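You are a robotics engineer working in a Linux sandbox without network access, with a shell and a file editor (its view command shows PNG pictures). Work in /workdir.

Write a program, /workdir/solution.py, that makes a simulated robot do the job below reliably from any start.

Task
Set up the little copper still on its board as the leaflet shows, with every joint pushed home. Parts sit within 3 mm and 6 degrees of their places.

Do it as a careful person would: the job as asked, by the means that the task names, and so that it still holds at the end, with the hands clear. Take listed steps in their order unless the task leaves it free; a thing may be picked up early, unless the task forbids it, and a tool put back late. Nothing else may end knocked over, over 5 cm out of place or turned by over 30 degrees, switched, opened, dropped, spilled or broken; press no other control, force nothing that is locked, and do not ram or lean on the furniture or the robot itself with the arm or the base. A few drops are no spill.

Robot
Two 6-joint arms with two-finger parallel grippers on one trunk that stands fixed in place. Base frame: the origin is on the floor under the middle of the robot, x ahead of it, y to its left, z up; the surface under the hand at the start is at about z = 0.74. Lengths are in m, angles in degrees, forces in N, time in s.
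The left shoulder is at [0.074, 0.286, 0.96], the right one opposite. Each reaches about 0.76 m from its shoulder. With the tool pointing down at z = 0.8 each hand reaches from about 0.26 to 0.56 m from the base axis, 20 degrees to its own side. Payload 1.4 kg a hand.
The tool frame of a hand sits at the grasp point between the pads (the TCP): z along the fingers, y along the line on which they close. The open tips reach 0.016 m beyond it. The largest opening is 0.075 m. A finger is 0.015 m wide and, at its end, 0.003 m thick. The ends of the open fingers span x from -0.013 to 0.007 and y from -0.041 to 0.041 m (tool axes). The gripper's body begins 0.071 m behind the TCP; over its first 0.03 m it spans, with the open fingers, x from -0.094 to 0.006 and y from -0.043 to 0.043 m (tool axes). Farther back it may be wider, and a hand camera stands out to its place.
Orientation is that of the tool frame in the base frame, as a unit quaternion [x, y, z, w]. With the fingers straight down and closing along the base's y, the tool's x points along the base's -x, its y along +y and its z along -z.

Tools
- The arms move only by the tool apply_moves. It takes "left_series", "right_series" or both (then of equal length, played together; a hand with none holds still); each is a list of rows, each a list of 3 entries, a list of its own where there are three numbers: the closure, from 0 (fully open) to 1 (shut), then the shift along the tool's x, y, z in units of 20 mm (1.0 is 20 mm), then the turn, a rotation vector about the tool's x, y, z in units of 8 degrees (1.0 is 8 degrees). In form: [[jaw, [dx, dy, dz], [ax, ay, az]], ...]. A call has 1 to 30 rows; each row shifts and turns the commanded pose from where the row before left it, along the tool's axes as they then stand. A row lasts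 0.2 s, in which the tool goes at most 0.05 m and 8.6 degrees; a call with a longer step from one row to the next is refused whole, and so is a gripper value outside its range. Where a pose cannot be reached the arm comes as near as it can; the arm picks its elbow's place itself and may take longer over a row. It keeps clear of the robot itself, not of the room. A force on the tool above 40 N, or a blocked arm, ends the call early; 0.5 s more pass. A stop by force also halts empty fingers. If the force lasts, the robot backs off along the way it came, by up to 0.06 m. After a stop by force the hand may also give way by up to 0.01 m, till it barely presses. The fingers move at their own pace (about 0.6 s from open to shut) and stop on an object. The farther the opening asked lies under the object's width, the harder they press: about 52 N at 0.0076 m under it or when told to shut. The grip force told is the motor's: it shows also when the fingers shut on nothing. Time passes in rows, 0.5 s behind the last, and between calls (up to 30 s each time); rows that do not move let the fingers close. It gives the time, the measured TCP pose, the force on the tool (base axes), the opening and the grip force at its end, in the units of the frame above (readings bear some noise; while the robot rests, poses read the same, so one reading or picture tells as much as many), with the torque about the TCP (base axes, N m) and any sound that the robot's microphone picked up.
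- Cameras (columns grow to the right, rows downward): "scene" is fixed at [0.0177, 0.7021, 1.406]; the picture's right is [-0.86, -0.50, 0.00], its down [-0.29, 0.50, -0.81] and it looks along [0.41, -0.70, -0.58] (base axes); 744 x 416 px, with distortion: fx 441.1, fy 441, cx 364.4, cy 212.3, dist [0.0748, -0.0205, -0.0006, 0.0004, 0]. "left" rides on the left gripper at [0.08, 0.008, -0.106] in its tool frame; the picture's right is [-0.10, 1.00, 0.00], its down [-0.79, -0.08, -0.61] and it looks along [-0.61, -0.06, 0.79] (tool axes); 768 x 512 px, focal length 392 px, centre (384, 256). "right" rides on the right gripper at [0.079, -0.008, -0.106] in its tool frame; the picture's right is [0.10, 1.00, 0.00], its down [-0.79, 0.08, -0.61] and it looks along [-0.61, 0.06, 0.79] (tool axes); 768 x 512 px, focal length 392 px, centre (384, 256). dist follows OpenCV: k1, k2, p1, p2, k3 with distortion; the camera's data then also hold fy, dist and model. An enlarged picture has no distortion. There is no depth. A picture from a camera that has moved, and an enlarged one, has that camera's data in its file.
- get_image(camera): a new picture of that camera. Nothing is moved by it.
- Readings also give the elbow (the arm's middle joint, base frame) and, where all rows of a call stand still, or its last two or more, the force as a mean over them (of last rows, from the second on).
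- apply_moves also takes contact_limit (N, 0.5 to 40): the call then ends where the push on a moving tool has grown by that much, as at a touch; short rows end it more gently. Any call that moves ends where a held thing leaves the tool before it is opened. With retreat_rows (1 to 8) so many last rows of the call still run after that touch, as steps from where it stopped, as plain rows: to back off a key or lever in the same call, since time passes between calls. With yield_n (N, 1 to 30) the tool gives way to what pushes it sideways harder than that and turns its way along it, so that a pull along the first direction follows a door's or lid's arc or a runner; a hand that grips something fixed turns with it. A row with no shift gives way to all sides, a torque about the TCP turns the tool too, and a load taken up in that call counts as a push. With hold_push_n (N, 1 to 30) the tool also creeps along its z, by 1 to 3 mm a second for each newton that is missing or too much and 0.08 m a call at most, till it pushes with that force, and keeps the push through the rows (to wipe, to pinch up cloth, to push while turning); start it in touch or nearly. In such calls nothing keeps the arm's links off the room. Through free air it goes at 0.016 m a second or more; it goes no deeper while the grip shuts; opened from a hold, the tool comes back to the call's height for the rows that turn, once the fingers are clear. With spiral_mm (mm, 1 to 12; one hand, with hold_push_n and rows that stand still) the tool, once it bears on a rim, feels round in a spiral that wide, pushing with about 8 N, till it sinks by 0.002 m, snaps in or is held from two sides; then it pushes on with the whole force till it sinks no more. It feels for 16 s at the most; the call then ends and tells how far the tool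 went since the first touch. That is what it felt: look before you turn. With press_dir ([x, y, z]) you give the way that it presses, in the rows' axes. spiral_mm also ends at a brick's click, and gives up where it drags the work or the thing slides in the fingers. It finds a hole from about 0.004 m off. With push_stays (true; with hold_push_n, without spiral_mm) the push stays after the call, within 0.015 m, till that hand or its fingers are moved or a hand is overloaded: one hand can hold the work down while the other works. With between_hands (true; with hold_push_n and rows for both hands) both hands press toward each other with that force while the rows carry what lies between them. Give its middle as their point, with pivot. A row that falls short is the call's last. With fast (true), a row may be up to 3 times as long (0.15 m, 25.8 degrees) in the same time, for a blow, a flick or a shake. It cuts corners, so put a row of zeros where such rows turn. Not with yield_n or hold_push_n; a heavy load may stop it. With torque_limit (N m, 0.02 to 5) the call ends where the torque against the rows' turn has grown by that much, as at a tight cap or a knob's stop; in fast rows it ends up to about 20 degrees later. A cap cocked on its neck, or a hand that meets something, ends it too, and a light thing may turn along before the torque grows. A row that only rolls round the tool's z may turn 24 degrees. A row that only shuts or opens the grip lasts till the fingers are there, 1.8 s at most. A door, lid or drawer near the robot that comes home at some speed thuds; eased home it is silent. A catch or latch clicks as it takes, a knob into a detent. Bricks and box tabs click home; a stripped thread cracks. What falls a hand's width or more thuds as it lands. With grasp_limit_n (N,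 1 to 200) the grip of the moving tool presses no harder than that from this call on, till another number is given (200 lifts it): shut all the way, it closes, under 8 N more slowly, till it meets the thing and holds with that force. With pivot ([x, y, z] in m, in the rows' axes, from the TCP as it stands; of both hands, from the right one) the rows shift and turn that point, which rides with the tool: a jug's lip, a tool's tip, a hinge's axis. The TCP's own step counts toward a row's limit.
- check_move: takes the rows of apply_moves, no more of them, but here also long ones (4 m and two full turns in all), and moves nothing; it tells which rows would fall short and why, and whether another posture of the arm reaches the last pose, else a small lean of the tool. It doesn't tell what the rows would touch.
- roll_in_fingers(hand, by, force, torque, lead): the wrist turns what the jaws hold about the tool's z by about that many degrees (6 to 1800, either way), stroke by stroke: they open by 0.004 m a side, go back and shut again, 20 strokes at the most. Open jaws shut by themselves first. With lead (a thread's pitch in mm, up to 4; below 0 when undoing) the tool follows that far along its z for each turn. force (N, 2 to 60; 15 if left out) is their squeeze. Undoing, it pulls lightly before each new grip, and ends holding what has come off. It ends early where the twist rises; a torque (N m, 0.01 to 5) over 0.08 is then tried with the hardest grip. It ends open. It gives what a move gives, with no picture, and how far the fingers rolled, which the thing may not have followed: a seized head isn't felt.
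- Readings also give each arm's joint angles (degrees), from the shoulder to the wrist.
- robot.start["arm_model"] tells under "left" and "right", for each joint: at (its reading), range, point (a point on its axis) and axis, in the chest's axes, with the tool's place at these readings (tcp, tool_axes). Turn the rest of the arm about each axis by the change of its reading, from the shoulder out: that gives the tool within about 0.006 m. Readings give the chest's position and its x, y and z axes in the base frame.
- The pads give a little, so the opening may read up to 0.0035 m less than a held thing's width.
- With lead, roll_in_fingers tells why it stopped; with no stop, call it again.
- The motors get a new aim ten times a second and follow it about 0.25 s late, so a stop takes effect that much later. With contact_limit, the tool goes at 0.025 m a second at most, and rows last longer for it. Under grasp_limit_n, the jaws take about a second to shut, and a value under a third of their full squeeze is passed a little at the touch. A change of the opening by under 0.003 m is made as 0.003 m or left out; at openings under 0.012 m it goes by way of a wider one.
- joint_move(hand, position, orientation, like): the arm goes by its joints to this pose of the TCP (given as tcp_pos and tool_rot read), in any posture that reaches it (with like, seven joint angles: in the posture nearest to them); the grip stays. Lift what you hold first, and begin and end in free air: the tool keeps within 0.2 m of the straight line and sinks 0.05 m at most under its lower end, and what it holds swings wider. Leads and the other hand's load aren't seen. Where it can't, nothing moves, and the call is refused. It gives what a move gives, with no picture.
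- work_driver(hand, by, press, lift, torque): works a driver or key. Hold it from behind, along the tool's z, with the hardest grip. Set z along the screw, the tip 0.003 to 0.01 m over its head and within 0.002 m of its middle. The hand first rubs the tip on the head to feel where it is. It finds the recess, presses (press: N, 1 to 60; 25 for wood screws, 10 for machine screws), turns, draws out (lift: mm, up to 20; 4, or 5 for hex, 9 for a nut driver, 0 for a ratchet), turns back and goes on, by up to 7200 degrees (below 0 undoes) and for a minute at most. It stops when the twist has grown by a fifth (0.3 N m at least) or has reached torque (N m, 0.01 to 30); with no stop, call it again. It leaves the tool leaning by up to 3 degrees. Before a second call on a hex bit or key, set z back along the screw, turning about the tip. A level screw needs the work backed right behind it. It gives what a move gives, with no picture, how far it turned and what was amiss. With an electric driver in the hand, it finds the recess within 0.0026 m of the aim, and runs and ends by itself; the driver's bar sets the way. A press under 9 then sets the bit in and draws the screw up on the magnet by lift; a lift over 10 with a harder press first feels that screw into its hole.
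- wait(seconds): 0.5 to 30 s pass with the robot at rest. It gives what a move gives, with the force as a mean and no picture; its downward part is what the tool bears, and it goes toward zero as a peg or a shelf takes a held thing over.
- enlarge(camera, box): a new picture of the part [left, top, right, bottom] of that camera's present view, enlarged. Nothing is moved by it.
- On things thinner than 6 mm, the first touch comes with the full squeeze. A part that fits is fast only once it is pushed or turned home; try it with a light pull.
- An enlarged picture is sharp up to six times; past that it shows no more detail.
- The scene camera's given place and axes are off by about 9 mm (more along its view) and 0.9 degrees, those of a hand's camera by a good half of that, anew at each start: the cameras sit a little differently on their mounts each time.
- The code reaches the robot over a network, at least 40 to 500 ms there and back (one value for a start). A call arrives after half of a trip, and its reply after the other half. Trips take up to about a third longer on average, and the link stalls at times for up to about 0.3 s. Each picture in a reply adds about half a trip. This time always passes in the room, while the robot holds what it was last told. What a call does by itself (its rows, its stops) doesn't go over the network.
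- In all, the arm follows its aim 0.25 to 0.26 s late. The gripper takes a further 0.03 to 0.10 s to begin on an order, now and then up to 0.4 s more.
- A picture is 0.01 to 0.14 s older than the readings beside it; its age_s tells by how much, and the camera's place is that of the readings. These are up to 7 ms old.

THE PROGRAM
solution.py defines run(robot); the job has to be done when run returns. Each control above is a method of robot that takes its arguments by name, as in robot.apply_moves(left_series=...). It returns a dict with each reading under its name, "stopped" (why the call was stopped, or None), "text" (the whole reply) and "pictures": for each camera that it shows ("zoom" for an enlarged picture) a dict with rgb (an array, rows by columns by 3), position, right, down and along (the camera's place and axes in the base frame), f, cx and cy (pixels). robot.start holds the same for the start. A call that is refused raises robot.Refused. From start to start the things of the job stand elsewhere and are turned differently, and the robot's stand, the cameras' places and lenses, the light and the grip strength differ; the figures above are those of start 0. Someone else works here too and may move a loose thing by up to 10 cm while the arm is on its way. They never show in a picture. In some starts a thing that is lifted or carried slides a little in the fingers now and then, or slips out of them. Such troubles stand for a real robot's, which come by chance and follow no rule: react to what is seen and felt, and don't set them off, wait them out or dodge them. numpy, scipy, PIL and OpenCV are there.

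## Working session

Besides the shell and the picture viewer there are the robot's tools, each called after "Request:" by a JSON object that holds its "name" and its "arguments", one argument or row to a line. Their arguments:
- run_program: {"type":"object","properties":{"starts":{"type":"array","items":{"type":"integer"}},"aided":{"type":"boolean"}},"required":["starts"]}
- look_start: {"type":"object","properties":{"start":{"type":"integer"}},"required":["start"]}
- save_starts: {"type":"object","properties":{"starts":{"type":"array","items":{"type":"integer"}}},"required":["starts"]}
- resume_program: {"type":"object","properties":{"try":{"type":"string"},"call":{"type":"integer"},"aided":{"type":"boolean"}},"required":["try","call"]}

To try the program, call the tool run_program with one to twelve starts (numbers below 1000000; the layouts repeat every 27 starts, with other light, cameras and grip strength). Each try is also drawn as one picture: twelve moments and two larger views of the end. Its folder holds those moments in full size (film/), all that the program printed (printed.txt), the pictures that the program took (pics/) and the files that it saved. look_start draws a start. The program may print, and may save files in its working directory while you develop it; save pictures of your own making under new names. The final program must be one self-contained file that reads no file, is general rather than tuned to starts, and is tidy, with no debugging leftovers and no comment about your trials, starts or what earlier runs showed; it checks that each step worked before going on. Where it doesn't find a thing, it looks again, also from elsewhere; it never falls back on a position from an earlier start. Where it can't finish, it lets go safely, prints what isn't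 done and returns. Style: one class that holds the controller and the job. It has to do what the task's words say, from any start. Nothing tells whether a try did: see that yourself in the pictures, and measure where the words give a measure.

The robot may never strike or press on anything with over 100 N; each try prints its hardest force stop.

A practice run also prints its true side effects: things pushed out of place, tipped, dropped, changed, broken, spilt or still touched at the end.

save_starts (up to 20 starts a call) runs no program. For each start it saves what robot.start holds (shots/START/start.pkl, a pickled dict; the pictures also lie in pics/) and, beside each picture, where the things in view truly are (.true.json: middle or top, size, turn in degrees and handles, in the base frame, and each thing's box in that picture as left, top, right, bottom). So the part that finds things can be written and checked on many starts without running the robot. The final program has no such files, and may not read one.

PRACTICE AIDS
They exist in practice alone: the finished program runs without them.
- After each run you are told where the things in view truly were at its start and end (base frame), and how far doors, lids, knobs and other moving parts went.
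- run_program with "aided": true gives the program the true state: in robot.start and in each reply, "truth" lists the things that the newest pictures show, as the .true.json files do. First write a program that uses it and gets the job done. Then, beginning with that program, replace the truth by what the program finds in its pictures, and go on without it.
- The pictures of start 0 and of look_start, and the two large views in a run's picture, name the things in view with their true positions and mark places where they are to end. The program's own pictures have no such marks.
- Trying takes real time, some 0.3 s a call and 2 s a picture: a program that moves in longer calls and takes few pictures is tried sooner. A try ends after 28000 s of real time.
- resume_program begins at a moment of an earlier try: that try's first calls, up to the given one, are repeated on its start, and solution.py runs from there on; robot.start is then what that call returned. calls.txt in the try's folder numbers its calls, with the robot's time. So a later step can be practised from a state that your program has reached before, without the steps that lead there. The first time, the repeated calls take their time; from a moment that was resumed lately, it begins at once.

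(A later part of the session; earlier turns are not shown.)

```bash
cd /workdir; cat src/30_geom.py src/60_parts.py
```

```text
# ---------------------------------------------------------------- poses

def norm(v):
    return np.linalg.norm(v, axis=-1)


def unit(v):
    return v / (np.linalg.norm(v, axis=-1, keepdims=True) + 1e-12)


def dot(a, b):
    return np.einsum("...i,...i->...", a, b)


def turn(vector):
    return Rotation.from_rotvec(np.reshape(vector, (-1, 3))).as_matrix().reshape(np.shape(vector)[:-1] + (3, 3))


def rotvec(matrix):
    return Rotation.from_matrix(matrix).as_rotvec()


def rot(axis, angle):
    """Rotation matrices about axis 0, 1 or 2, for one angle or an array of them."""
    angle = np.asarray(angle, float)
    out = np.zeros(angle.shape + (3, 3))
    a, b = (axis + 1) % 3, (axis + 2) % 3
    out[..., axis, axis] = 1
    out[..., a, a] = out[..., b, b] = np.cos(angle)
    out[..., b, a] = np.sin(angle)
    out[..., a, b] = -np.sin(angle)
    return out


def pose(rotation=np.eye(3), position=(0.0, 0.0, 0.0)):
    rotation, position = np.asarray(rotation, float), np.asarray(position, float)
    out = np.zeros(np.broadcast_shapes(rotation.shape[:-2], position.shape[:-1]) + (4, 4))
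    out[..., :3, :3], out[..., :3, 3], out[..., 3, 3] = rotation, position, 1
    return out


def inverse(frame):
    back = np.swapaxes(frame[..., :3, :3], -1, -2)
    return pose(back, -np.einsum("...ij,...j->...i", back, frame[..., :3, 3]))


def apply(frame, points):
    return points @ np.swapaxes(frame[..., :3, :3], -1, -2) + frame[..., None, :3, 3]


def shifted(frame, offset):
    return pose(frame[..., :3, :3], frame[..., :3, 3] + offset)


def nudged(frame, step):
    """The frame shifted and turned about its own origin, along the base's axes."""
    return pose(turn(step[..., 3:]) @ frame[..., :3, :3], frame[..., :3, 3] + step[..., :3])


def difference(frame, other):
    """The step by which nudged() takes other to frame."""
    return np.r_[frame[:3, 3] - other[:3, 3], rotvec(frame[:3, :3] @ other[:3, :3].T)]


def carried(offset):
    """The matrix that gives, for a step of a frame, the step of a frame fixed to it at this offset."""
    return np.block([[np.eye(3), np.cross(np.eye(3), offset).T], [np.zeros((3, 3)), np.eye(3)]])


def swing(a, b):
    """The smallest rotation that takes direction a to direction b."""
    axis = np.cross(a, b)
    return turn(unit(axis if norm(axis) > 1e-9 else np.roll(a, 1)) * np.arctan2(norm(axis), a @ b))


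def thinned(points, spacing):
    return points[np.unique(np.round(points / spacing), axis=0, return_index=True)[1]]


def standing(x, y, yaw=0.0, height=0.0):
    return pose(rot(2, yaw), (x, y, TABLE_Z + height))


def yaw_of(frame):
    return np.arctan2(frame[..., 1, 0], frame[..., 0, 0])


def lean_of(frame):
    return np.arccos(np.clip(frame[..., 2, 2], -1, 1))


def wrap(angle):
    return (angle + np.pi) % (2 * np.pi) - np.pi


# ---------------------------------------------------------------- shapes

def lathe_edges(centre, outline, rounding, kind, spacing):
    """Edge samples of a turned piece: its circular edges, and circles that carry its contour."""
    creases, contours = [], []
    corner = np.array(outline, float)
    side = np.roll(corner, -1, 0) - corner
    normal = unit(np.c_[side[:, 1], -side[:, 0]])
    for i, (r, z) in enumerate(corner):
        if kind == "hole" and r > corner[:, 0].min() + 0.5:
            continue
        before, after = normal[i - 1], normal[i]
        if r > 0:
            bend = np.arctan2(before[0] * after[1] - before[1] * after[0], before @ after)
            radius = rounding if bend > 0 else 0.0
            middle = (r, z) - radius * (before + after) / (1 + before @ after)
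            phi = np.linspace(0, 2 * np.pi, max(12, int(2 * np.pi * r / spacing)), endpoint=False)
            out = np.c_[np.cos(phi), np.sin(phi), 0 * phi]
            lift = lambda v: v[0] * out + v[1] * UP
            inner = 0.0 if kind == "coil" else np.clip(abs(bend) / DEG / 60 - 0.4, 0, 1) * (1.0 if bend > 0 else 0.5)
            creases.append(np.c_[lift(middle) + (*centre, 0), np.cross(UP, out), lift(before), lift(after),
                                 np.tile([radius, 2 * np.pi * r / len(phi), inner, bend > 0], (len(phi), 1))])
        if after[0] > 0.05 and kind != "hole":
            count = max(1, int(norm(side[i]) / spacing + 0.5))
            for k in range(count):
                r_k, z_k = corner[i] + side[i] * (k + 0.5) / count
                contours.append([*centre, z_k, *UP, r_k, *after, norm(side[i]) / count])
    return creases, contours


def hull_edges(hull, rounding, spacing):
    creases = []
    for i, (face, others) in enumerate(zip(hull.simplices, hull.neighbors)):
        for k, j in enumerate(others):
            before, after = hull.equations[i, :3], hull.equations[j, :3]
            if j > i and before @ after < 0.9999:
                a, b = hull.points[np.delete(face, k)]
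                count = max(1, int(norm(b - a) / spacing))
                along = a + np.outer((np.arange(count) + 0.5) / count, b - a)
                inner = 0.5 * (before @ after < 0.8) / (1 + rounding)
                creases.append(np.c_[along - rounding * (before + after) / (1 + before @ after), np.tile(
                    [*unit(b - a), *before, *after, rounding, norm(b - a) / count, inner, 1], (count, 1))])
    return creases


@lru_cache(None)
def lathe_field(outline):
    """Signed distance to a turned piece, over radius and height, in cells of 0.25 mm."""
    corner = np.array(outline, float)
    low = corner[:, 1].min() - 4
    mask = np.zeros((int(4 * (corner[:, 1].max() + 4 - low)), int(4 * (corner[:, 0].max() + 4))), np.uint8)
    cv2.fillPoly(mask, [np.int32(np.round((corner - (0, low)) * 64))], 1, shift=4)
    field = [cv2.distanceTransform(m, cv2.DIST_L2, cv2.DIST_MASK_PRECISE) for m in (1 - mask, mask)]
    return low, (field[0] - field[1] + mask) / 4


def piece_distance(piece, p):
    if piece[0] == "hull":
        return (p @ piece[1][:, :3].T + piece[1][:, 3]).max(-1)
    if piece[0] == "tube":
        line = np.array([(x, 0, z) for x, z in piece[1]])
        best = np.inf
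        for a, b in zip(line, line[1:]):
            along = np.clip((p - a) @ (b - a) / ((b - a) @ (b - a)), 0, 1)
            best = np.minimum(best, norm(p - a - along[..., None] * (b - a)))
        return best - piece[2]
    r = np.hypot(p[..., 0] - piece[1][0], p[..., 1] - piece[1][1])
    if piece[0] == "hole":
        return np.maximum(r - piece[2][0][0], piece[2][0][1] - 1 - p[..., 2])
    low, field = lathe_field(tuple(piece[2]))
    row, column = (p[..., 2] - low) * 4, r * 4
    row_in, column_in = np.clip(row, 0, field.shape[0] - 1), np.minimum(column, field.shape[1] - 1)
    return field[(row_in + 0.5).astype(int), (column_in + 0.5).astype(int)] + np.hypot(row - row_in, column - column_in) / 4


def distance(shape, points):
    """Signed distance (m) of points, given in the shape's own frame, from its surface."""
    best = np.inf
    for piece in shape.pieces:
        d = piece_distance(piece, points / MM)
        best = np.maximum(best, -d) if piece[0] == "hole" else np.minimum(best, d)
    return best * MM


def build_shape(spec):
    pieces, found = [], []
    for piece in spec:
        kind, contours, corners = piece[0], [], None
        if kind == "box":
            corners = [(x, y, z) for x, y, z in np.stack(np.meshgrid(*zip(piece[1], piece[2])), -1).reshape(-1, 3)]
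        if kind in ("box", "hull"):
            hull = ConvexHull(np.array(corners or piece[1], float))
            creases = hull_edges(hull, piece[-1], max(2.5, np.ptp(hull.points, axis=0).max() / 60))
            piece = ("hull", np.unique(hull.equations.round(6), axis=0))
        elif kind == "tube":
            line, creases = np.array([(x, 0, z) for x, z in piece[1]]), []
            for a, b in zip(line, line[1:]):
                count = max(1, int(norm(b - a) / 2.5))
                contours += [[*(a + (b - a) * (k + 0.5) / count), *unit(b - a), piece[2], 1, 0, norm(b - a) / count]
                             for k in range(count)]
        else:
            widest = max(r for r, _ in piece[2])
            creases, contours = lathe_edges(*piece[1:], kind, float(np.clip(widest / 12, 1.5, 4)))
        pieces.append(piece)
        found.append((np.vstack(creases or [np.zeros((0, 16))]), np.reshape(contours, (-1, 10)), 0.15 if kind == "coil" else 1.0))
    creases, contours = [], []
    for i, (crease, contour, trust) in enumerate(found):
        edge = crease[:, :3] + crease[:, 12:13] * unit(crease[:, 6:9] + crease[:, 9:12])
        bare = np.ones(len(crease), bool)
        for j, other in enumerate(pieces):
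            if j != i and other[0] != "hole" and pieces[i][0] != "hole":
                bare &= piece_distance(other, edge) > 0.4
        creases.append(np.c_[crease[bare], np.full(bare.sum(), trust)])
        contours.append(np.c_[contour, np.full(len(contour), trust)])
    creases, contours = np.vstack(creases), np.vstack(contours)
    creases[:, [0, 1, 2, 12, 13]] *= MM
    contours[:, [0, 1, 2, 6, 9]] *= MM
    skin = creases[:, :3] + creases[:, 12:13] * unit(creases[:, 6:9] + creases[:, 9:12])
    phi = np.linspace(0, 2 * np.pi, 16, endpoint=False)[:, None, None]
    across = unit(np.cross(contours[:, 3:6], (0, 1, 0)))
    hoops = contours[:, :3] + contours[:, 6:7] * (np.cos(phi) * across + np.sin(phi) * (0, 1, 0))
    skin = np.vstack([skin, hoops.reshape(-1, 3)])
    low, high = skin.min(0), skin.max(0)
    return Rec(pieces=pieces, creases=creases, contours=contours, skin=skin, coarse=thinned(skin, 8 * MM),
               low=low, high=high, middle=(low + high) / 2, radius=norm(skin - (low + high) / 2).max())


@lru_cache(None)
def shape_of(name):
    return build_shape(SHAPES[name])


def outline_of(shape, eye):
    """The edges that a shape offers to an eye in its own frame, hidden ones included.

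    Gives points, normals across the edge, lengths as seen (0 for no edge), trust, and which are contours.
    """
    c = shape.creases
    ray = unit(eye - c[:, :3])
    across = np.cross(c[:, 3:6], ray)
    seen = norm(across) * c[:, 13]
    outward = unit(c[:, 6:9] + c[:, 9:12])
    across = unit(across) * np.sign(dot(across, outward) + 1e-12)[:, None]
    front1, front2 = dot(c[:, 6:9], ray), dot(c[:, 9:12], ray)
    rim = ((front1 > 0) != (front2 > 0)) & (c[:, 15] > 0)
    trust = np.where(rim, 1.0, c[:, 14] * ((front1 > 0) & (front2 > 0))) * c[:, 16]
    points = [c[:, :3] + c[:, 12:13] * np.where(rim[:, None], across, outward)]
    normals, lengths, trusts, rims = [across], [seen * (trust > 0)], [trust], [rim]
    c = shape.contours
    axis, to_eye = c[:, 3:6], eye - c[:, :3]
    height = dot(to_eye, axis)
    flat = to_eye - height[:, None] * axis
    cos = (c[:, 6] - c[:, 8] / c[:, 7] * height) / (norm(flat) + 1e-12)
    for sign in (1, -1):
        out = cos[:, None] * unit(flat) + sign * np.sqrt(np.clip(1 - cos ** 2, 0, 1))[:, None] * np.cross(axis, unit(flat))
        points.append(c[:, :3] + c[:, 6:7] * out)
        normals.append(c[:, 7:8] * out + c[:, 8:9] * axis)
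        slope = c[:, 7:8] * axis - c[:, 8:9] * out
        lengths.append(c[:, 9] * (abs(cos) < 1) * np.maximum(norm(np.cross(slope, unit(to_eye))), 0.3))
        trusts.append(c[:, 10])
        rims.append(np.ones(len(c), bool))
    return np.vstack(points), np.vstack(normals), np.concatenate(lengths), np.concatenate(trusts), np.concatenate(rims)


def blocked(shape, frame, points, eye, margin):
    """Which of the lines of sight from the points to the eye run through the shape."""
    back = inverse(frame)
    points, eye = apply(back, points), apply(back, eye[None])[0]
    ray, reach = unit(eye - points), norm(eye - points)
    ray = np.where(abs(ray) < 1e-9, 1e-9, ray)
    pad = max(margin, 0) + MM
    ends = np.stack([(shape.low - pad - points) / ray, (shape.high + pad - points) / ray])
    at, stop = np.maximum(ends.min(0).max(1), MM), np.minimum(ends.max(0).min(1), reach)
    hit = np.zeros(len(points), bool)
    todo = np.flatnonzero(at < stop)
    while len(todo):
        steps = at[todo, None] + np.arange(6) * 1.2 * MM
        d = distance(shape, points[todo, None] + steps[..., None] * ray[todo, None]) - margin
        hit[todo] = d.min(1) < 0
        at[todo] = steps[:, -1] + np.maximum(d[:, -1] * 0.7, 1.2 * MM)
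        todo = todo[~hit[todo] & (at[todo] < stop[todo])]
    return hit


# ---------------------------------------------------------------- the parts and how to hold them

def part(base, x, z, entry, over, press, grasps):
    """A part sits at (x, 0, z) on its base, the last entry mm of its way in a socket, and comes in from over mm above.

    To push it home the soft arm is sent press mm beyond. Grasps are (middle, closing direction, width, force, cost).
    """
    return Rec(base=base, seat=pose(position=(x * MM, 0, z * MM)), entry=entry * MM, over=over * MM, press=press * MM,
               grasps=grasps)


X, Y, Z = (1, 0, 0), (0, 1, 0), (0, 0, 1)
ROUND_TUBE = [(0.151 * np.sin(a), np.cos(a), 0.989 * np.sin(a)) for a in np.arange(-72, 91, 18) * DEG]
PARTS = {
    "cup": part("board", 65, 18, 6.5, 35, 3, [((0, 0, 36), Y, 40.5, 22, 0), ((0, 0, 20), Y, 35, 22, 0.8),
                                              ((0, 0, 5), Y, 32, 22, 0.8)]),
    "burner": part("board", -65, 18, 6.5, 35, 3, [((0, 0, 14), Y, 44, 35, 0), ((0, 0, 16), Y, 44, 35, 0.3),
                                                  ((0, 0, 7), Y, 44, 35, 0.6), ((0, 0, 29.5), Y, 14, 35, 1.6)]),
    "stand": part("board", 65, 18, 10, 65, 3, [((0, 0, 58), Y, 58, 40, 0)]
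                  + [((x, 0, z), Y, 58, 60, 0.7) for x, z in ((-30, 56), (30, 56), (-38, 20), (38, 20))]
                  + [((x, 0, 58), X, 29, 60, 0.9) for x in (-31.5, 31.5)]
                  + [((x, y, z), X, 16, 60, 1.2) for x in (-38, 38) for y, z in ((-20, 30), (20, 30), (0, 9))]
                  + [((x, y, 58), Z, 12, 60, 1.2) for x in (-17, 17) for y in (-22, 22)]),
    "furnace": part("board", -65, 18, 6.5, 58, 3, [((0, 47.5, 47), Y, 7, 60, 0), ((0, 45.5, 6), Y, 3, 60, 0.8)]),
    "tub": part("stand", 0, 56, 7.5, 32, 3, [((0, 36.5, 72.5), Y, 5, 60, 0), ((0, 35.5, 75), Y, 8, 60, 2.5),
                                              ((0, 0, 3), Y, 40, 60, 1.0)]),
    "boiler": part("furnace", 0, 42, 10, 34, 4, [((0, 0, 70), Y, 56, 40, 0), ((0, 26.5, 71), Y, 3, 60, 1.5)]),
    "worm": part("tub", 0, 12, 10, 88, 6, [((0, 0, 75), Y, 21, 60, 0), ((0, 0, 45), Y, 44.5, 25, 1.0)]),
    "sieve": part("boiler", 0, 61, 15.5, 40, 4, [((0, 0, 25), Y, 14, 25, 0), ((0, 0, 2), Y, 48.4, 25, 1.0)]),
    "dome": part("boiler", 0, 68, 8, 48, 6, [((0, 0, 55), Y, 21, 60, 0), ((0, 0, 24), Y, 60, 60, 0.6)]),
    "neck": part("dome", 65, 28, 12, 36, 6, [((x, 0, 46 - 0.153 * x), axis, 12, 60, 0.8 * (abs(axis[2]) + (x != 0)))
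                                         for x in (0, -22, 36) for axis in ROUND_TUBE]),
    "thermometer": part("neck", -43.2, 60, 13, 36, 5, [((0, 0, 18.5), Y, 30, 60, 0), ((0, 0, 21), Y, 30, 60, 0.5),
                                                       ((0, 0, 5), Y, 6.4, 60, 1.0)]),
}
# Where on the pads a grasp's middle may lie, and the cost of that: the nearer to the tips, the sooner it slides out.
PAD_POINTS = [((-6, 0, 0), 0.0), ((-3, 0, 6), 0.25), ((-3, 0, 9), 0.4), ((-3, 0, 12), 0.7), ((-3, 0, 15), 1.4)]
FIXTURES = ["board", "pipe holder", "block"]
SYMMETRY = {"board": 1, "pipe holder": 1, "leaflet": 1, "neck": 1, "stand": 2, "block": 4}
NECK_IN_HOLDER = pose(position=(0, 0, 6 * MM))
APPROACH, LIFT, CRUISE, CARRY = 0.045, 0.035, 0.105, 0.05
GOOD_ENOUGH = 4.5
TRIES = 16
SEAT_DOUBT = spread(1.5 * MM, 2.5 * DEG, 2 * MM)
LOOSE_DOUBT = spread(5 * MM, 12 * DEG)
GRIP_DOUBT = np.diag(np.square([2.5 * MM, 1.0 * MM, 2.5 * MM, 2.5 * DEG, 5 * DEG, 2.5 * DEG]))
GRIP_DRIFT = np.diag(np.square([0.7 * MM, 0.2 * MM, 0.7 * MM, 0.3 * DEG, 1 * DEG, 0.3 * DEG]))


def twins(name, count):
    """The turns about its own axis that leave a part as it was; count of them if it is round."""
    return pose(rot(2, np.linspace(0, 2 * np.pi, SYMMETRY.get(name, count), endpoint=False)))


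def open_width(width):
    return min(width + 0.016, FULL_OPENING)


def release_width(width):
    return min(width + 0.011, FULL_OPENING)


@lru_cache(None)
def grasps_of(name):
    """The tool poses, in a part's frame, in which the fingers hold it without touching it elsewhere."""
    grasps = []
    for middle, closing, width, force, cost in PARTS[name].grasps:
        pads = PAD_POINTS[:None if width > 13 and name not in SYMMETRY else -1]
        for y in np.outer((1, -1) if name in SYMMETRY or middle[1] else (1,), closing):
            down = unit(y[2] * y - UP + (0, 1e-6, 0))
            for angle in np.arange(-180, 180, 10 if name in SYMMETRY else 5) * DEG:
                z = turn(angle * y) @ down
                axes = np.column_stack([np.cross(y, z), y, z])
                for point, extra in pads:
                    frame = pose(axes, (middle - axes @ point) * MM)
                    openings = (width * MM + 3 * MM, (width * MM + open_width(width * MM)) / 2, open_width(width * MM))
                    gaps = [gap_to_things(placed_balls(frame, hand_balls(o)), [(name, np.eye(4))]) for o in openings]
                    if gaps[0] > -0.8 * MM and min(gaps[1:]) > 1.2 * MM:
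                        grasps.append(Rec(frame=frame, width=width * MM, force=force, middle=np.array(middle) * MM,
                                          cost=cost + extra + 0.5 * (1 + z[2])))
    return grasps


@lru_cache(None)
def resting_poses(name):
    """The poses, round the origin and at height 0, in which a part can lie on a table; upright comes first."""
    shape = shape_of(name)
    downs = {"stand": [-UP, UP, X, Y], "neck": [Y, np.negative(Y)]}.get(name, [-UP])
    if name in PARTS and name not in SYMMETRY:
        grid = np.mgrid[1:60:2, 0:1, 0:90].reshape(3, -1).T * MM
        mass = np.average(grid[:, 2], weights=grid[:, 0] * (distance(shape, grid) < 0.5 * MM))
        around = -rot(1, np.arange(20, 181) * DEG)[:, :, 2]
        height = ((shape.skin - mass * UP) @ around.T).max(0)
        downs = downs + [around[k] for k in range(5, len(around)) if k == k - 5 + height[k - 5:k + 6].argmin()]
    frames = [pose(swing(np.array(down), -UP) if down[2] < 0.9999 else rot(0, np.pi)) for down in downs]
    return [shifted(f, -np.r_[apply(f, shape.middle[None])[0, :2], apply(f, shape.skin)[:, 2].min()]) for f in frames]


@lru_cache(None)
def attitudes(name):
    """All the ways, some 15 degrees apart, in which a fallen part may be turned, as poses with its middle at the origin."""
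    if name in SYMMETRY:
        leans = [np.eye(3)] + [rest[:3, :3] for rest in resting_poses(name)]
        turns = [rot(2, yaw) @ lean for lean in leans for yaw in np.arange(0, 360, 10) * DEG]
    else:
        turns = [rot(2, yaw) @ rot(1, lean) for lean in np.arange(0, 181, 15) * DEG
                 for yaw in np.linspace(0, 2 * np.pi, 1 + int(23 * np.sin(lean)), endpoint=False)]
    return pose(turns) @ pose(position=-shape_of(name).middle)


def cheapest_route(start, seat, stops, own):
    """The cheapest way, with up to three stops, as far as the costs at its places are known.

    Gives its cost and its legs: (hand's number, grasp's number, place to take from, place to put).
    """
    puts, takes = (np.array([seat.least] + [stop[k].least for stop in stops]) for k in (0, 1))
    fees = np.array([np.inf] + [stop[2] for stop in stops])
    remaining = [np.r_[0.0, np.full(len(stops), np.inf)]]
    onward = [own + puts[0]]
    for _ in range(3 if stops else 0):
        remaining.append(np.r_[0.0, (fees + (takes + onward[-1]).min((1, 2)))[1:]])
        onward.append(own + (puts + remaining[-1][:, None, None]).min(0))
    cost, place, legs = (start.least + onward[-1]).min(), start, []
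    while np.isfinite(cost) and place is not None:
        hand, grasp = np.unravel_index((place.least + onward.pop()).argmin(), place.least.shape)
        put, take, _ = ([(seat, None, 0)] + stops)[(puts[:, hand, grasp] + remaining.pop()).argmin()]
        legs.append((hand, grasp, place, put))
        place = take
    return cost, legs
```

```bash
cd /workdir; cat src/40_vision.py src/70_find.py
```

```text
# ---------------------------------------------------------------- pictures

def spread(shift, lean, height=None, yaw=None):
    return np.diag(np.square([shift, shift, height or shift, lean, lean, yaw or lean]))


def body(frame, prior=None, parent=None):
    """A pose that a fit may change. mean is where it is expected and prior the covariance of that,
    both in the frame of the parent body if there is one. Without a prior it is fixed."""
    mean = frame.copy() if parent is None else inverse(parent.pose) @ frame
    return Rec(pose=frame.copy(), mean=mean, prior=prior, parent=parent, cov=prior)


def altered(record, **changes):
    return Rec(**{**vars(record), **changes})


def camera_pose(picture):
    axes = np.column_stack([picture["right"], picture["down"], picture["along"]])
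    return pose(Rotation.from_matrix(axes).as_matrix(), picture["position"])


def make_view(picture, carrier, mount=np.eye(4)):
    """A picture made ready for fitting; its camera sits at mount on the body carrier."""
    rgb = np.asarray(picture["rgb"])
    image = cv2.GaussianBlur(rgb.astype(np.float32), (0, 0), 0.7)
    red, green, blue = cv2.split(cv2.GaussianBlur(image, (0, 0), 0.6))
    bluish = np.minimum((blue - red) / (blue + red + 30), 1.6 * (green - red) / (green + red + 30))
    table = bluish > 0.15
    usual, bright = (np.median(bluish[table]), np.median(blue[table])) if table.mean() > 0.02 else (0.3, 130.0)
    table = np.clip((bluish / usual - 0.25) / 0.3, 0, 1) * np.clip((blue / bright - 0.25) / 0.15, 0, 1)
    return Rec(image=image, table=table.astype(np.float32), size=np.array(rgb.shape[1::-1]), f=picture["f"],
               centre=np.array([picture["cx"], picture["cy"]]) - 0.5, carrier=carrier, mount=mount,
               hidden=np.zeros(rgb.shape[:2], np.uint8), screens=[], slack=None, grain={})


def lens_of(view):
    return view.carrier.pose @ view.mount


def project(view, points):
    local = apply(inverse(lens_of(view)), points)
    return view.centre + view.f * local[..., :2] / np.maximum(local[..., 2:], 1e-4), local[..., 2]


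def sight(view, pixels):
    """Directions, in the base frame, of the lines of sight through pixels."""
    rays = np.c_[(np.reshape(pixels, (-1, 2)) - view.centre) / view.f, np.ones(np.size(pixels) // 2)]
    return unit(rays @ lens_of(view)[:3, :3].T)


def on_level(view, pixels, height):
    rays, eye = sight(view, pixels), lens_of(view)[:3, 3]
    return eye + rays * ((height - eye[2]) / np.minimum(rays[:, 2], -1e-3))[:, None]


def in_picture(view, pixels, depth, border=3):
    inside = (depth > 0.02) & (pixels >= border).all(-1) & (pixels < view.size - border - 1).all(-1)
    at = np.clip(pixels, 0, view.size - 1).astype(int)
    return inside & (view.hidden[at[..., 1], at[..., 0]] == 0)


def cover(view, mask, points, radius=0.0):
    """Paints into the mask the convex outline of points, or of balls of that radius round them."""
    local = apply(inverse(lens_of(view)), points)
    if radius:
        local = (local[:, None] + radius * BALL).reshape(-1, 3)
    if local[:, 2].max() > 0.01:
        pixels = view.centre + view.f * local[:, :2] / np.maximum(local[:, 2:], 0.01)
        cv2.fillConvexPoly(mask, cv2.convexHull(np.int32(np.clip(pixels, -9000, 9000))), 1)


def visible_edges(view, name, frame, others=()):
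    """The model edges of a thing that the view shows; others are (name, pose, margin) that may hide them."""
    shape, eye = shape_of(name), lens_of(view)[:3, 3]
    points, normals, lengths, trust, rim = outline_of(shape, apply(inverse(frame), eye[None])[0])
    world = apply(frame, points)
    keep = np.flatnonzero((lengths > 0) & in_picture(view, *project(view, world)))
    start = world[keep] + 0.3 * MM * rim[keep, None] * (normals[keep] @ frame[:3, :3].T)
    for other, place, margin in [(name, frame, -0.25 * MM), *others, *view.screens]:
        other = shape_of(other)
        middle = apply(place, other.middle[None])[0]
        if len(keep) and (norm(np.cross(middle - eye, unit(start - eye))) < other.radius + margin).any():
            free = ~blocked(other, place, start, eye, margin)
            keep, start = keep[free], start[free]
    return Rec(name=name, index=keep, points=points[keep], normals=normals[keep], lengths=lengths[keep],
               trust=trust[keep], rim=rim[keep])


def edges_in_view(view, edges, frame):
    """Pixels, normals in the picture and lengths in pixels of model edges."""
    world = apply(frame, edges.points)
    pixels, depth = project(view, world)
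    normal = unit((edges.normals @ frame[:3, :3].T @ lens_of(view)[:3, :3])[:, :2])
    return pixels, normal, edges.lengths * view.f / np.maximum(depth, 0.02)


def pick(image, pixels):
    flat = pixels.reshape(len(pixels), -1, 2).astype(np.float32)
    out = cv2.remap(image, flat, None, cv2.INTER_LINEAR, borderMode=cv2.BORDER_REPLICATE)
    return out.reshape(pixels.shape[:-1] + image.shape[2:])


def find_edges(view, pixels, normal, rim, reach):
    """Looks across each model edge for the picture's edge: its offset in pixels and how clear it is."""
    half = int(np.ceil(2.5 * reach)) + 3
    across = np.arange(-half, half + 1.0)
    tangent = normal[:, ::-1] * (1, -1)
    grid = (pixels[:, None, None] + across[:, None, None] * normal[:, None, None]
            + np.array([-2.0, 0.0, 2.0])[:, None] * tangent[:, None, None])
    strip = pick(view.image, grid)
    line = strip.mean(2)
    step = norm(line[:, 2:] - line[:, :-2])
    askew = norm(strip[:, 1:-1, 2] - strip[:, 1:-1, 0]) / 2
    floor = 4 + 0.045 * norm(line[:, 1:-1])
    clear = np.clip(step ** 2 - 3 * askew ** 2, 0, None) / (step ** 2 + floor ** 2)
    table = pick(view.table, grid[:, :, 1])
    inner, outer = table[:, :-4], table[:, 4:]
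    clear = clear[:, 1:-1] * np.where(rim[:, None], (1 - 0.85 * inner) * (1 + 0.7 * np.clip(outer - inner, 0, 1)), 1 - 0.7 * inner * outer)
    left, middle, right = step[:, :-2], step[:, 1:-1], step[:, 2:]
    offset = across[2:-2] + np.clip(0.5 * (left - right) / np.minimum(left - 2 * middle + right, -1e-6), -0.5, 0.5)
    merit = clear * ((middle >= left) & (middle > right)) * np.exp(-0.5 * (offset / reach) ** 2)
    best = (merit * (middle / (middle.max(1, keepdims=True) + 1e-6)) ** 0.3).argmax(1)
    rows = np.arange(len(best))
    return offset[rows, best], np.minimum(clear[rows, best], 1.3) * (merit[rows, best] > 0)


def grain_of(view, blur):
    """The direction of the picture's edges at doubled angle, and its table share, both blurred."""
    if not view.grain:
        gx, gy = (cv2.Sobel(view.image, cv2.CV_32F, *order) / 4 for order in ((1, 0), (0, 1)))
        xx, yy, xy = dot(gx, gx), dot(gy, gy), dot(gx, gy)
        scale = xx + yy + (6 + 0.06 * norm(view.image)) ** 2
        view.grain[0] = np.dstack([(xx - yy) / scale, 2 * xy / scale, view.table]).astype(np.float32)
    if blur not in view.grain:
        view.grain[blur] = cv2.GaussianBlur(view.grain[0], (0, 0), blur)
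        view.grain[blur][..., :2] *= max(1.0, blur / 1.3)
    return view.grain[blur]


def match_scores(view, pixels, normal, weight, rim, blur):
    """How well model edges lie on the picture's edges, for each of several placings of them."""
    grain, normal = grain_of(view, blur), np.broadcast_to(normal, pixels.shape)
    here, nx, ny = pick(grain, pixels), normal[..., 0], normal[..., 1]
    score = here[..., 0] * (nx * nx - ny * ny) + here[..., 1] * 2 * nx * ny
    if rim.any():
        inner, outer = (pick(grain, pixels[:, rim] + side * (1.5 + blur) * normal[:, rim])[..., 2] for side in (-1, 1))
        score[:, rim] += 0.5 * outer * (1 - inner) - 0.5 * inner
    return (score * in_picture(view, pixels, 1.0, 0)) @ weight / (weight.sum() + 1e-9)


def shift_scores(view, name, frame, shifts, blur):
    """The same for a thing at a pose moved by each of the shifts."""
    middle = shifted(frame, shifts.mean(0))
    edges = visible_edges(altered(view, hidden=0 * view.hidden, screens=[]), name, middle)
    if len(edges.index) < 10:
        return 0.0
    some = slice(None, None, max(1, len(edges.index) // 120))
    pixels, _ = project(view, apply(frame, edges.points[some]) + shifts[:, None])
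    normal = edges_in_view(view, edges, middle)[1]
    return match_scores(view, pixels, normal[some], (edges.lengths * edges.trust)[some], edges.rim[some], blur)


def best_shift(view, pixels, normal, weight, rim, reach, blur=1):
    """The shift within reach (pixels) that lays model edges best on the picture's, and its score."""
    every = max(1, len(pixels) // 350)
    pixels, *edges = (a[::every] for a in (pixels, normal, weight, rim))
    best, score = np.zeros(2), 0.0
    for blur in sorted({blur, min(blur, 2), 1}, reverse=True):
        span = np.arange(-int(reach / blur + 1), int(reach / blur + 1) + 1) * float(blur)
        shifts = np.stack(np.meshgrid(span, span), -1).reshape(-1, 2)
        shifts = shifts[norm(shifts) <= reach + blur]
        scores = match_scores(view, pixels + best + shifts[:, None], *edges, blur)
        k = (scores - 0.03 * (norm(shifts) / (reach + blur)) ** 2).argmax()
        best, score, reach = best + shifts[k], scores[k], 1.5 * blur
    return best, score


def edge_rows(view, edges, frame, reach):
    """One equation for each edge found: its slope in the base frame, its offset and its weight."""
    pixels, normal, length = edges_in_view(view, edges, frame)
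    offset, clear = find_edges(view, pixels, normal, edges.rim, reach)
    world = apply(frame, edges.points)
    depth = np.maximum(project(view, world)[1], 0.02)
    slope = np.c_[normal * view.f, -dot(normal, pixels - view.centre)] / depth[:, None] @ lens_of(view)[:3, :3].T
    noise = np.hypot(0.35, 0.12 * MM * view.f / depth)
    share = np.minimum(length / 6, 1) * edges.trust
    return Rec(world=world, slope=slope, offset=offset, noise=noise, share=share, clear=clear,
               weight=share * clear / noise ** 2 / 6)


def in_sight(view, name, frame):
    """Whether a thing may reach into the picture."""
    shape = shape_of(name)
    pixel, depth = project(view, apply(frame, shape.middle[None]))
    reach = 1.5 * view.f * shape.radius / max(depth[0] - shape.radius, 0.01)
    return depth[0] > -shape.radius and (pixel > -reach).all() and (pixel < view.size + reach).all()


def prior_rows(free, slot):
    """The normal equations of what is expected of the free bodies."""
    matrix, vector = np.zeros((6 * len(free),) * 2), np.zeros(6 * len(free))
    for b in free:
        slope, expected, axes = np.zeros((6, 6 * len(free))), b.mean, np.eye(6)
        slope[:, slot[id(b)]] = np.eye(6)
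        if b.parent is not None:
            expected, axes = b.parent.pose @ b.mean, np.kron(np.eye(2), b.parent.pose[:3, :3])
            if id(b.parent) in slot:
                slope[:, slot[id(b.parent)]] = -carried(b.pose[:3, 3] - b.parent.pose[:3, 3])
        weighted = slope.T @ axes @ np.linalg.inv(b.prior) @ axes.T
        matrix += weighted @ slope
        vector += weighted @ difference(expected, b.pose)
    return matrix, vector


def fit(views, things, reaches, others=None):
    """Moves the free bodies of views and things till the model edges lie on the pictures' edges.

    things and others map names to bodies; the others only hide. The edges are sought within each of reaches
    (pixels) in turn. Gives, for each view's number and name, the length (pixels) of edge that should show
    and the share of it that was found in its place.
    """
    bodies = {id(b): b for b in [view.carrier for view in views] + list(things.values())}
    free = [b for b in bodies.values() if b.prior is not None]
    slot = {id(b): slice(6 * i, 6 * i + 6) for i, b in enumerate(free)}
    shown, support = {}, {}
    for count, reach in enumerate(reaches):
        rows = []
        for k, view in enumerate(views):
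            if count in (0, len(reaches) // 2):
                near = {n: b for n, b in {**(others or {}), **things}.items() if in_sight(view, n, b.pose)}
                for name in [n for n in near if n in things]:
                    screens = [(n, b.pose, 0.2 * MM) for n, b in near.items() if n != name]
                    shown[k, name] = visible_edges(view, name, things[name].pose, screens)
            for name, thing in things.items():
                if (k, name) in shown and len(shown[k, name].index) > 3:
                    row = edge_rows(view, shown[k, name], thing.pose, reach)
                    row.key, row.columns, parts = (k, name), [], [np.zeros((len(row.offset), 0))]
                    for b, sign in ((thing, 1), (view.carrier, -1)):
                        if id(b) in slot:
                            row.columns += range(slot[id(b)].start, slot[id(b)].stop)
                            parts.append(sign * np.c_[row.slope, np.cross(row.world - b.pose[:3, 3], row.slope)])
                    row.jacobian = np.hstack(parts)
                    rows.append(row)
        expected, step = prior_rows(free, slot), np.zeros(6 * len(free))
        for _ in range(3):
            matrix, vector = (a.copy() for a in expected)
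            for row in rows:
                miss = (row.offset - row.jacobian @ step[row.columns]) / np.maximum(0.6 * reach, 1.3 * row.noise)
                weighted = row.jacobian.T * (row.weight / (1 + miss ** 2) ** 2)
                matrix[np.ix_(row.columns, row.columns)] += weighted @ row.jacobian
                vector[row.columns] += weighted @ row.offset
            step = np.linalg.solve(matrix, vector)
        for b in free:
            b.pose = nudged(b.pose, step[slot[id(b)]])
    cov = np.linalg.inv(matrix)
    for b in free:
        b.cov = cov[slot[id(b)], slot[id(b)]]
        if id(b.parent) in slot:
            link = np.zeros((6, len(cov)))
            link[:, slot[id(b)]], link[:, slot[id(b.parent)]] = np.eye(6), -carried(b.pose[:3, 3] - b.parent.pose[:3, 3])
            axes = np.kron(np.eye(2), b.parent.pose[:3, :3])
            b.cov = axes.T @ link @ cov @ link.T @ axes
    for row in rows:
        hit = (abs(row.offset - row.jacobian @ step[row.columns]) < 0.4 + 1.5 * row.noise) * np.minimum(row.clear * 2, 1)
        support[row.key] = (6 * row.share.sum(), row.share @ hit / row.share.sum())
    return support


def backing(support, name=None):
    """Of a fit's result: the length of a thing's edges that should show, and the share found."""
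    length, share = np.array([(1e-6, 0.0)] + [v for key, v in support.items() if name in (None, key[1])]).T
    return length.sum(), length @ share / length.sum()


def aim(view, things, reach, blur):
    """Turns the view's camera so that the things, all together, fall best on the picture's edges."""
    parts = []
    for name, thing in things.items():
        if in_sight(view, name, thing.pose):
            edges = visible_edges(view, name, thing.pose)
            parts.append((*edges_in_view(view, edges, thing.pose), edges.trust, edges.rim))
    if sum(len(part[0]) for part in parts) > 10:
        pixels, normal, length, trust, rim = (np.concatenate(a) for a in zip(*parts))
        shift, _ = best_shift(view, pixels, normal, length * trust, rim, reach, blur)
        lens, middle = lens_of(view), pixels.mean(0)
        lens[:3, :3] = swing(sight(view, middle + shift)[0], sight(view, middle)[0]) @ lens[:3, :3]
        view.carrier.pose = lens @ inverse(view.mount)


# ---------------------------------------------------------------- searching the table

# Poses from which the left hand surveys the table, mirrored for the right: x, y, z, heading, tilt.
SURVEY = [(0.29, 0.51, 0.95, -20, 5), (0.29, 0.32, 0.95, -40, -5), (0.45, 0.25, 0.95, -70, 0), (0.33, 0.10, 0.98, -25, 10),
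          (0.31, 0.09, 0.98, 50, -5), (0.47, 0.10, 0.95, -20, 20), (0.53, 0.23, 0.95, 10, 25), (0.45, 0.46, 0.95, -10, 10),
          (0.46, 0.40, 0.95, 80, 5), (0.39, 0.47, 0.95, 90, -5), (0.27, 0.30, 0.97, 75, 0)]
CELL = 4 * MM
LEVELS = np.arange(3, 84, 9) * MM


def table_share(views, low, cells, known):
    """For a grid of levels over the table: in what share of the views the bare table shows through each cell."""
    total = np.zeros((len(LEVELS), cells[1], cells[0], 2), np.float32)
    x, y = np.meshgrid(low[0] + CELL * np.arange(cells[0]), low[1] + CELL * np.arange(cells[1]))
    for view in views:
        hidden = view.hidden.copy()
        for name, frame, *_ in view.screens + known:
            if in_sight(view, name, frame):
                cover(view, hidden, apply(frame, shape_of(name).coarse))
        layers = np.dstack([view.table * (1 - hidden), 1 - hidden]).astype(np.float32)
        for k, level in enumerate(LEVELS):
            pixels, depth = project(view, np.stack([x, y, 0 * x + TABLE_Z + level], -1))
            weight = np.where(depth > 0.05, 0.16 / np.maximum(depth, 0.3) ** 2, 0)[..., None]
            total[k] += weight * cv2.remap(layers, np.clip(pixels, -9, 9000).astype(np.float32), None, cv2.INTER_LINEAR)
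    return (total[..., 0] + 0.1) / (total[..., 1] + 0.2)


def likely_places(share, low, name, rest, count):
    """The poses, resting like rest, at which a thing would cover no table and have table round it; the best first."""
    shape = shape_of(name)
    span = 2 * np.pi / (SYMMETRY.get(name, np.inf) if is_level(rest) else 1)
    yaws = np.linspace(0, span, max(1, int(span / (10 * DEG))), endpoint=False)
    if name == "leaflet":
        yaws = np.arange(-110, -69, 2) * DEG
    half = int((norm(apply(rest, shape.coarse)[:, :2]).max() + 0.014) / CELL)
    levels = LEVELS[LEVELS < apply(rest, shape.coarse)[:, 2].max()][:len(share)]
    z, y, x = np.meshgrid(levels, *[CELL * np.arange(-half, half + 1)] * 2, indexing="ij")
    gap = distance(shape, apply(inverse(rest), np.stack([x, y, z], -1).reshape(-1, 3))).reshape(x.shape)
    inside, shell = gap < 1.5 * MM, (gap > 4 * MM) & (gap < 13 * MM)
    kernel = np.float32(shell / shell.sum() - 1.3 * inside / inside.sum())
    scores = []
    for yaw in yaws:
        turning = cv2.getRotationMatrix2D((half, half), -yaw / DEG, 1)
        scores.append(sum(cv2.filter2D(layer, -1, cv2.warpAffine(k, turning, k.shape), borderType=cv2.BORDER_REPLICATE)
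                          for layer, k in zip(share, kernel)))
    scores, found = np.array(scores), []
    for _ in range(count):
        k, row, column = np.unravel_index(scores.argmax(), scores.shape)
        place = standing(low[0] + CELL * column, low[1] + CELL * row, yaws[k]) @ rest
        found.append((scores[k, row, column], place))
        alike = abs(wrap((yaws - yaws[k]) * 2 * np.pi / (span or 1))) < 1.0
        scores[alike, max(row - 4, 0):row + 5, max(column - 4, 0):column + 5] = -9
    return found


def is_level(frame):
    return abs(frame[2, 2]) > 0.9998


def table_doubt(frame, shift, yaw):
    """The doubt about a thing on the table; how a toppled one leans is not known well."""
    return spread(shift, 0.15 * DEG, 0.25 * MM, yaw) if is_level(frame) else spread(shift, yaw / 2, shift / 3, yaw)


def on_table(frame, shift=1.0 * MM, yaw=1.0 * DEG):
    return body(frame, table_doubt(frame, shift, yaw))


def middle_of(name, frame):
    return apply(frame, shape_of(name).middle[None])[..., 0, :]


def grounded(name, frame):
    """The pose moved up or down till the thing touches the table."""
    return shifted(frame, (TABLE_Z - apply(frame, shape_of(name).skin)[:, 2].min()) * UP)


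def levelled(name, frame):
    """The pose made exact if it is nearly that of a thing standing on the table, or upside down on it."""
    level = grounded(name, pose(swing(frame[:3, 2], np.sign(frame[2, 2]) * UP) @ frame[:3, :3], frame[:3, 3]))
    return level if abs(frame[2, 2]) > np.cos(3 * DEG) and abs(level[2, 3] - frame[2, 3]) < 2 * MM else frame


def is_home(off):
    """Whether a part that is off its seat by this step counts as home."""
    return bool(norm(off[:2]) < 2.5 * MM and abs(off[2]) < 2.5 * MM and norm(off[3:]) < 4.5 * DEG)


def points_of(name, frame):
    """A thing's surface as balls without radius."""
    return np.pad(apply(frame, shape_of(name).coarse), ((0, 0), (0, 1)))


def overlaps(name, frame, things, depth=6 * MM):
    """Whether a thing at a pose would lie in one of the things, which are (name, pose) pairs."""
    own = points_of(name, frame)
    return any(min(gap_to_things(own, [other]), gap_to_things(points_of(*other), [(name, frame)])) < -depth
               or norm(own.mean(0) - points_of(*other).mean(0)) < 2 * depth for other in things)


def best_views(views, name, frame, count):
    """The views that show most of a thing."""
    points, sizes = apply(frame, shape_of(name).coarse[::3]), []
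    for view in views:
        pixels, depth = project(view, points)
        sizes.append(in_picture(view, pixels, depth).mean() ** 2 / max(depth.mean(), 0.2))
    return [views[k] for k in np.argsort(sizes)[::-1][:count] if sizes[k]]


def try_place(views, name, frame, known, doubt=None, count=4):
    """Fits a thing near a pose; the cameras give by no more than their slack. Gives a find: its pose and how well it shows."""
    views = [altered(view, carrier=body(view.carrier.pose, view.slack)) for view in best_views(views, name, frame, count)]
    thing = on_table(frame, 0.01, 15 * DEG) if doubt is None else body(frame, doubt)
    length, share = backing(fit(views, {name: thing}, (7, 6, 5, 4, 3, 2, 1.5), known) if views else {})
    return Rec(name=name, pose=thing.pose, doubt=doubt, length=length, support=share * min(1.0, length / 120))


def best_of(finds):
    """The find that shows best; one that shows little of the thing counts for less."""
    return max(finds, key=lambda find: find.support * find.length ** 0.15)


def hunt(views, name, frames, shifts, count, costs=0.0):
    """Of the poses that the frames take when each is moved by its row of shifts: the few unlike ones that fit best."""
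    scores = np.array([sum((shift_scores(view, name, frame, row, 2) for view in views), 0 * row[:, 0])
                       for frame, row in zip(frames, shifts)]) / max(len(views), 1) - costs
    shape, found = shape_of(name), []
    marks = apply(frames, shape.middle + np.outer((-1, 1), shape.radius * unit(UP + (name in SYMMETRY))))
    marks = marks[:, None] + shifts[:, :, None]
    for _ in range(count):
        best = np.unravel_index(scores.argmax(), scores.shape)
        found.append(shifted(frames[best[0]], shifts[best]))
        scores[norm(marks - marks[best]).max(-1) < min(0.25 * shape.radius, 8 * MM)] = -9
    return found


def hunt_fallen(views, name, middle, reach, known):
    """Finds of a part that lies, turned any way, on the table or on the known things within reach of a point."""
    steps, half = int(reach / CELL), int((reach + shape_of(name).radius) / CELL) + 2
    cells = np.moveaxis(np.mgrid[-half:half + 1, -half:half + 1, 0:55], 0, -1) * CELL + (*middle[:2], TABLE_Z)
    balls = np.pad(cells, [(0, 0)] * 3 + [(0, 1)])[..., None, :]
    solid = gap_to_things(balls, [(other, thing.pose) for other, thing in known.items()]) < CELL / 2
    relief = np.float32(np.where(solid, cells[..., 2], TABLE_Z).max(-1))
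    grid = np.mgrid[-steps:steps + 1, -steps:steps + 1].reshape(2, -1).T
    reliefs = [relief] + [cv2.erode(relief, np.ones((3, 3)))] * bool(np.ptp(relief))
    shifts = []
    for points in apply(attitudes(name), shape_of(name).coarse):
        x, y = np.moveaxis(grid[:, None] + np.int32(np.round(points[:, :2] / CELL)) + half, -1, 0)
        shifts.append(np.vstack([np.c_[middle[:2] + CELL * grid, (ground[x, y] - points[:, 2]).max(1)] for ground in reliefs]))
    frames = hunt(best_views(views, name, pose(position=middle), 3), name, attitudes(name), np.array(shifts), 6 + steps)
    return [try_place(views, name, frame, known, LOOSE_DOUBT) for frame in frames]


def search(views, wanted, known, middle=(0.5, 0.0), reach=(0.38, 0.76), count=4):
    """Looks in the views for things, given as (name, resting pose). Gives the finds."""
    low, cells = np.subtract(middle, reach), np.int32(2 * np.array(reach) / CELL)
    others = [(name, thing.pose) for name, thing in known.items()]
    share, finds = table_share(views, low, cells, others), []
    for name, rest in wanted:
        for score, frame in likely_places(share, low, name, rest, count):
            if score > 0.0 and not overlaps(name, frame, others, 10 * MM):
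                finds.append(try_place(views, name, frame, known))
    return finds
```

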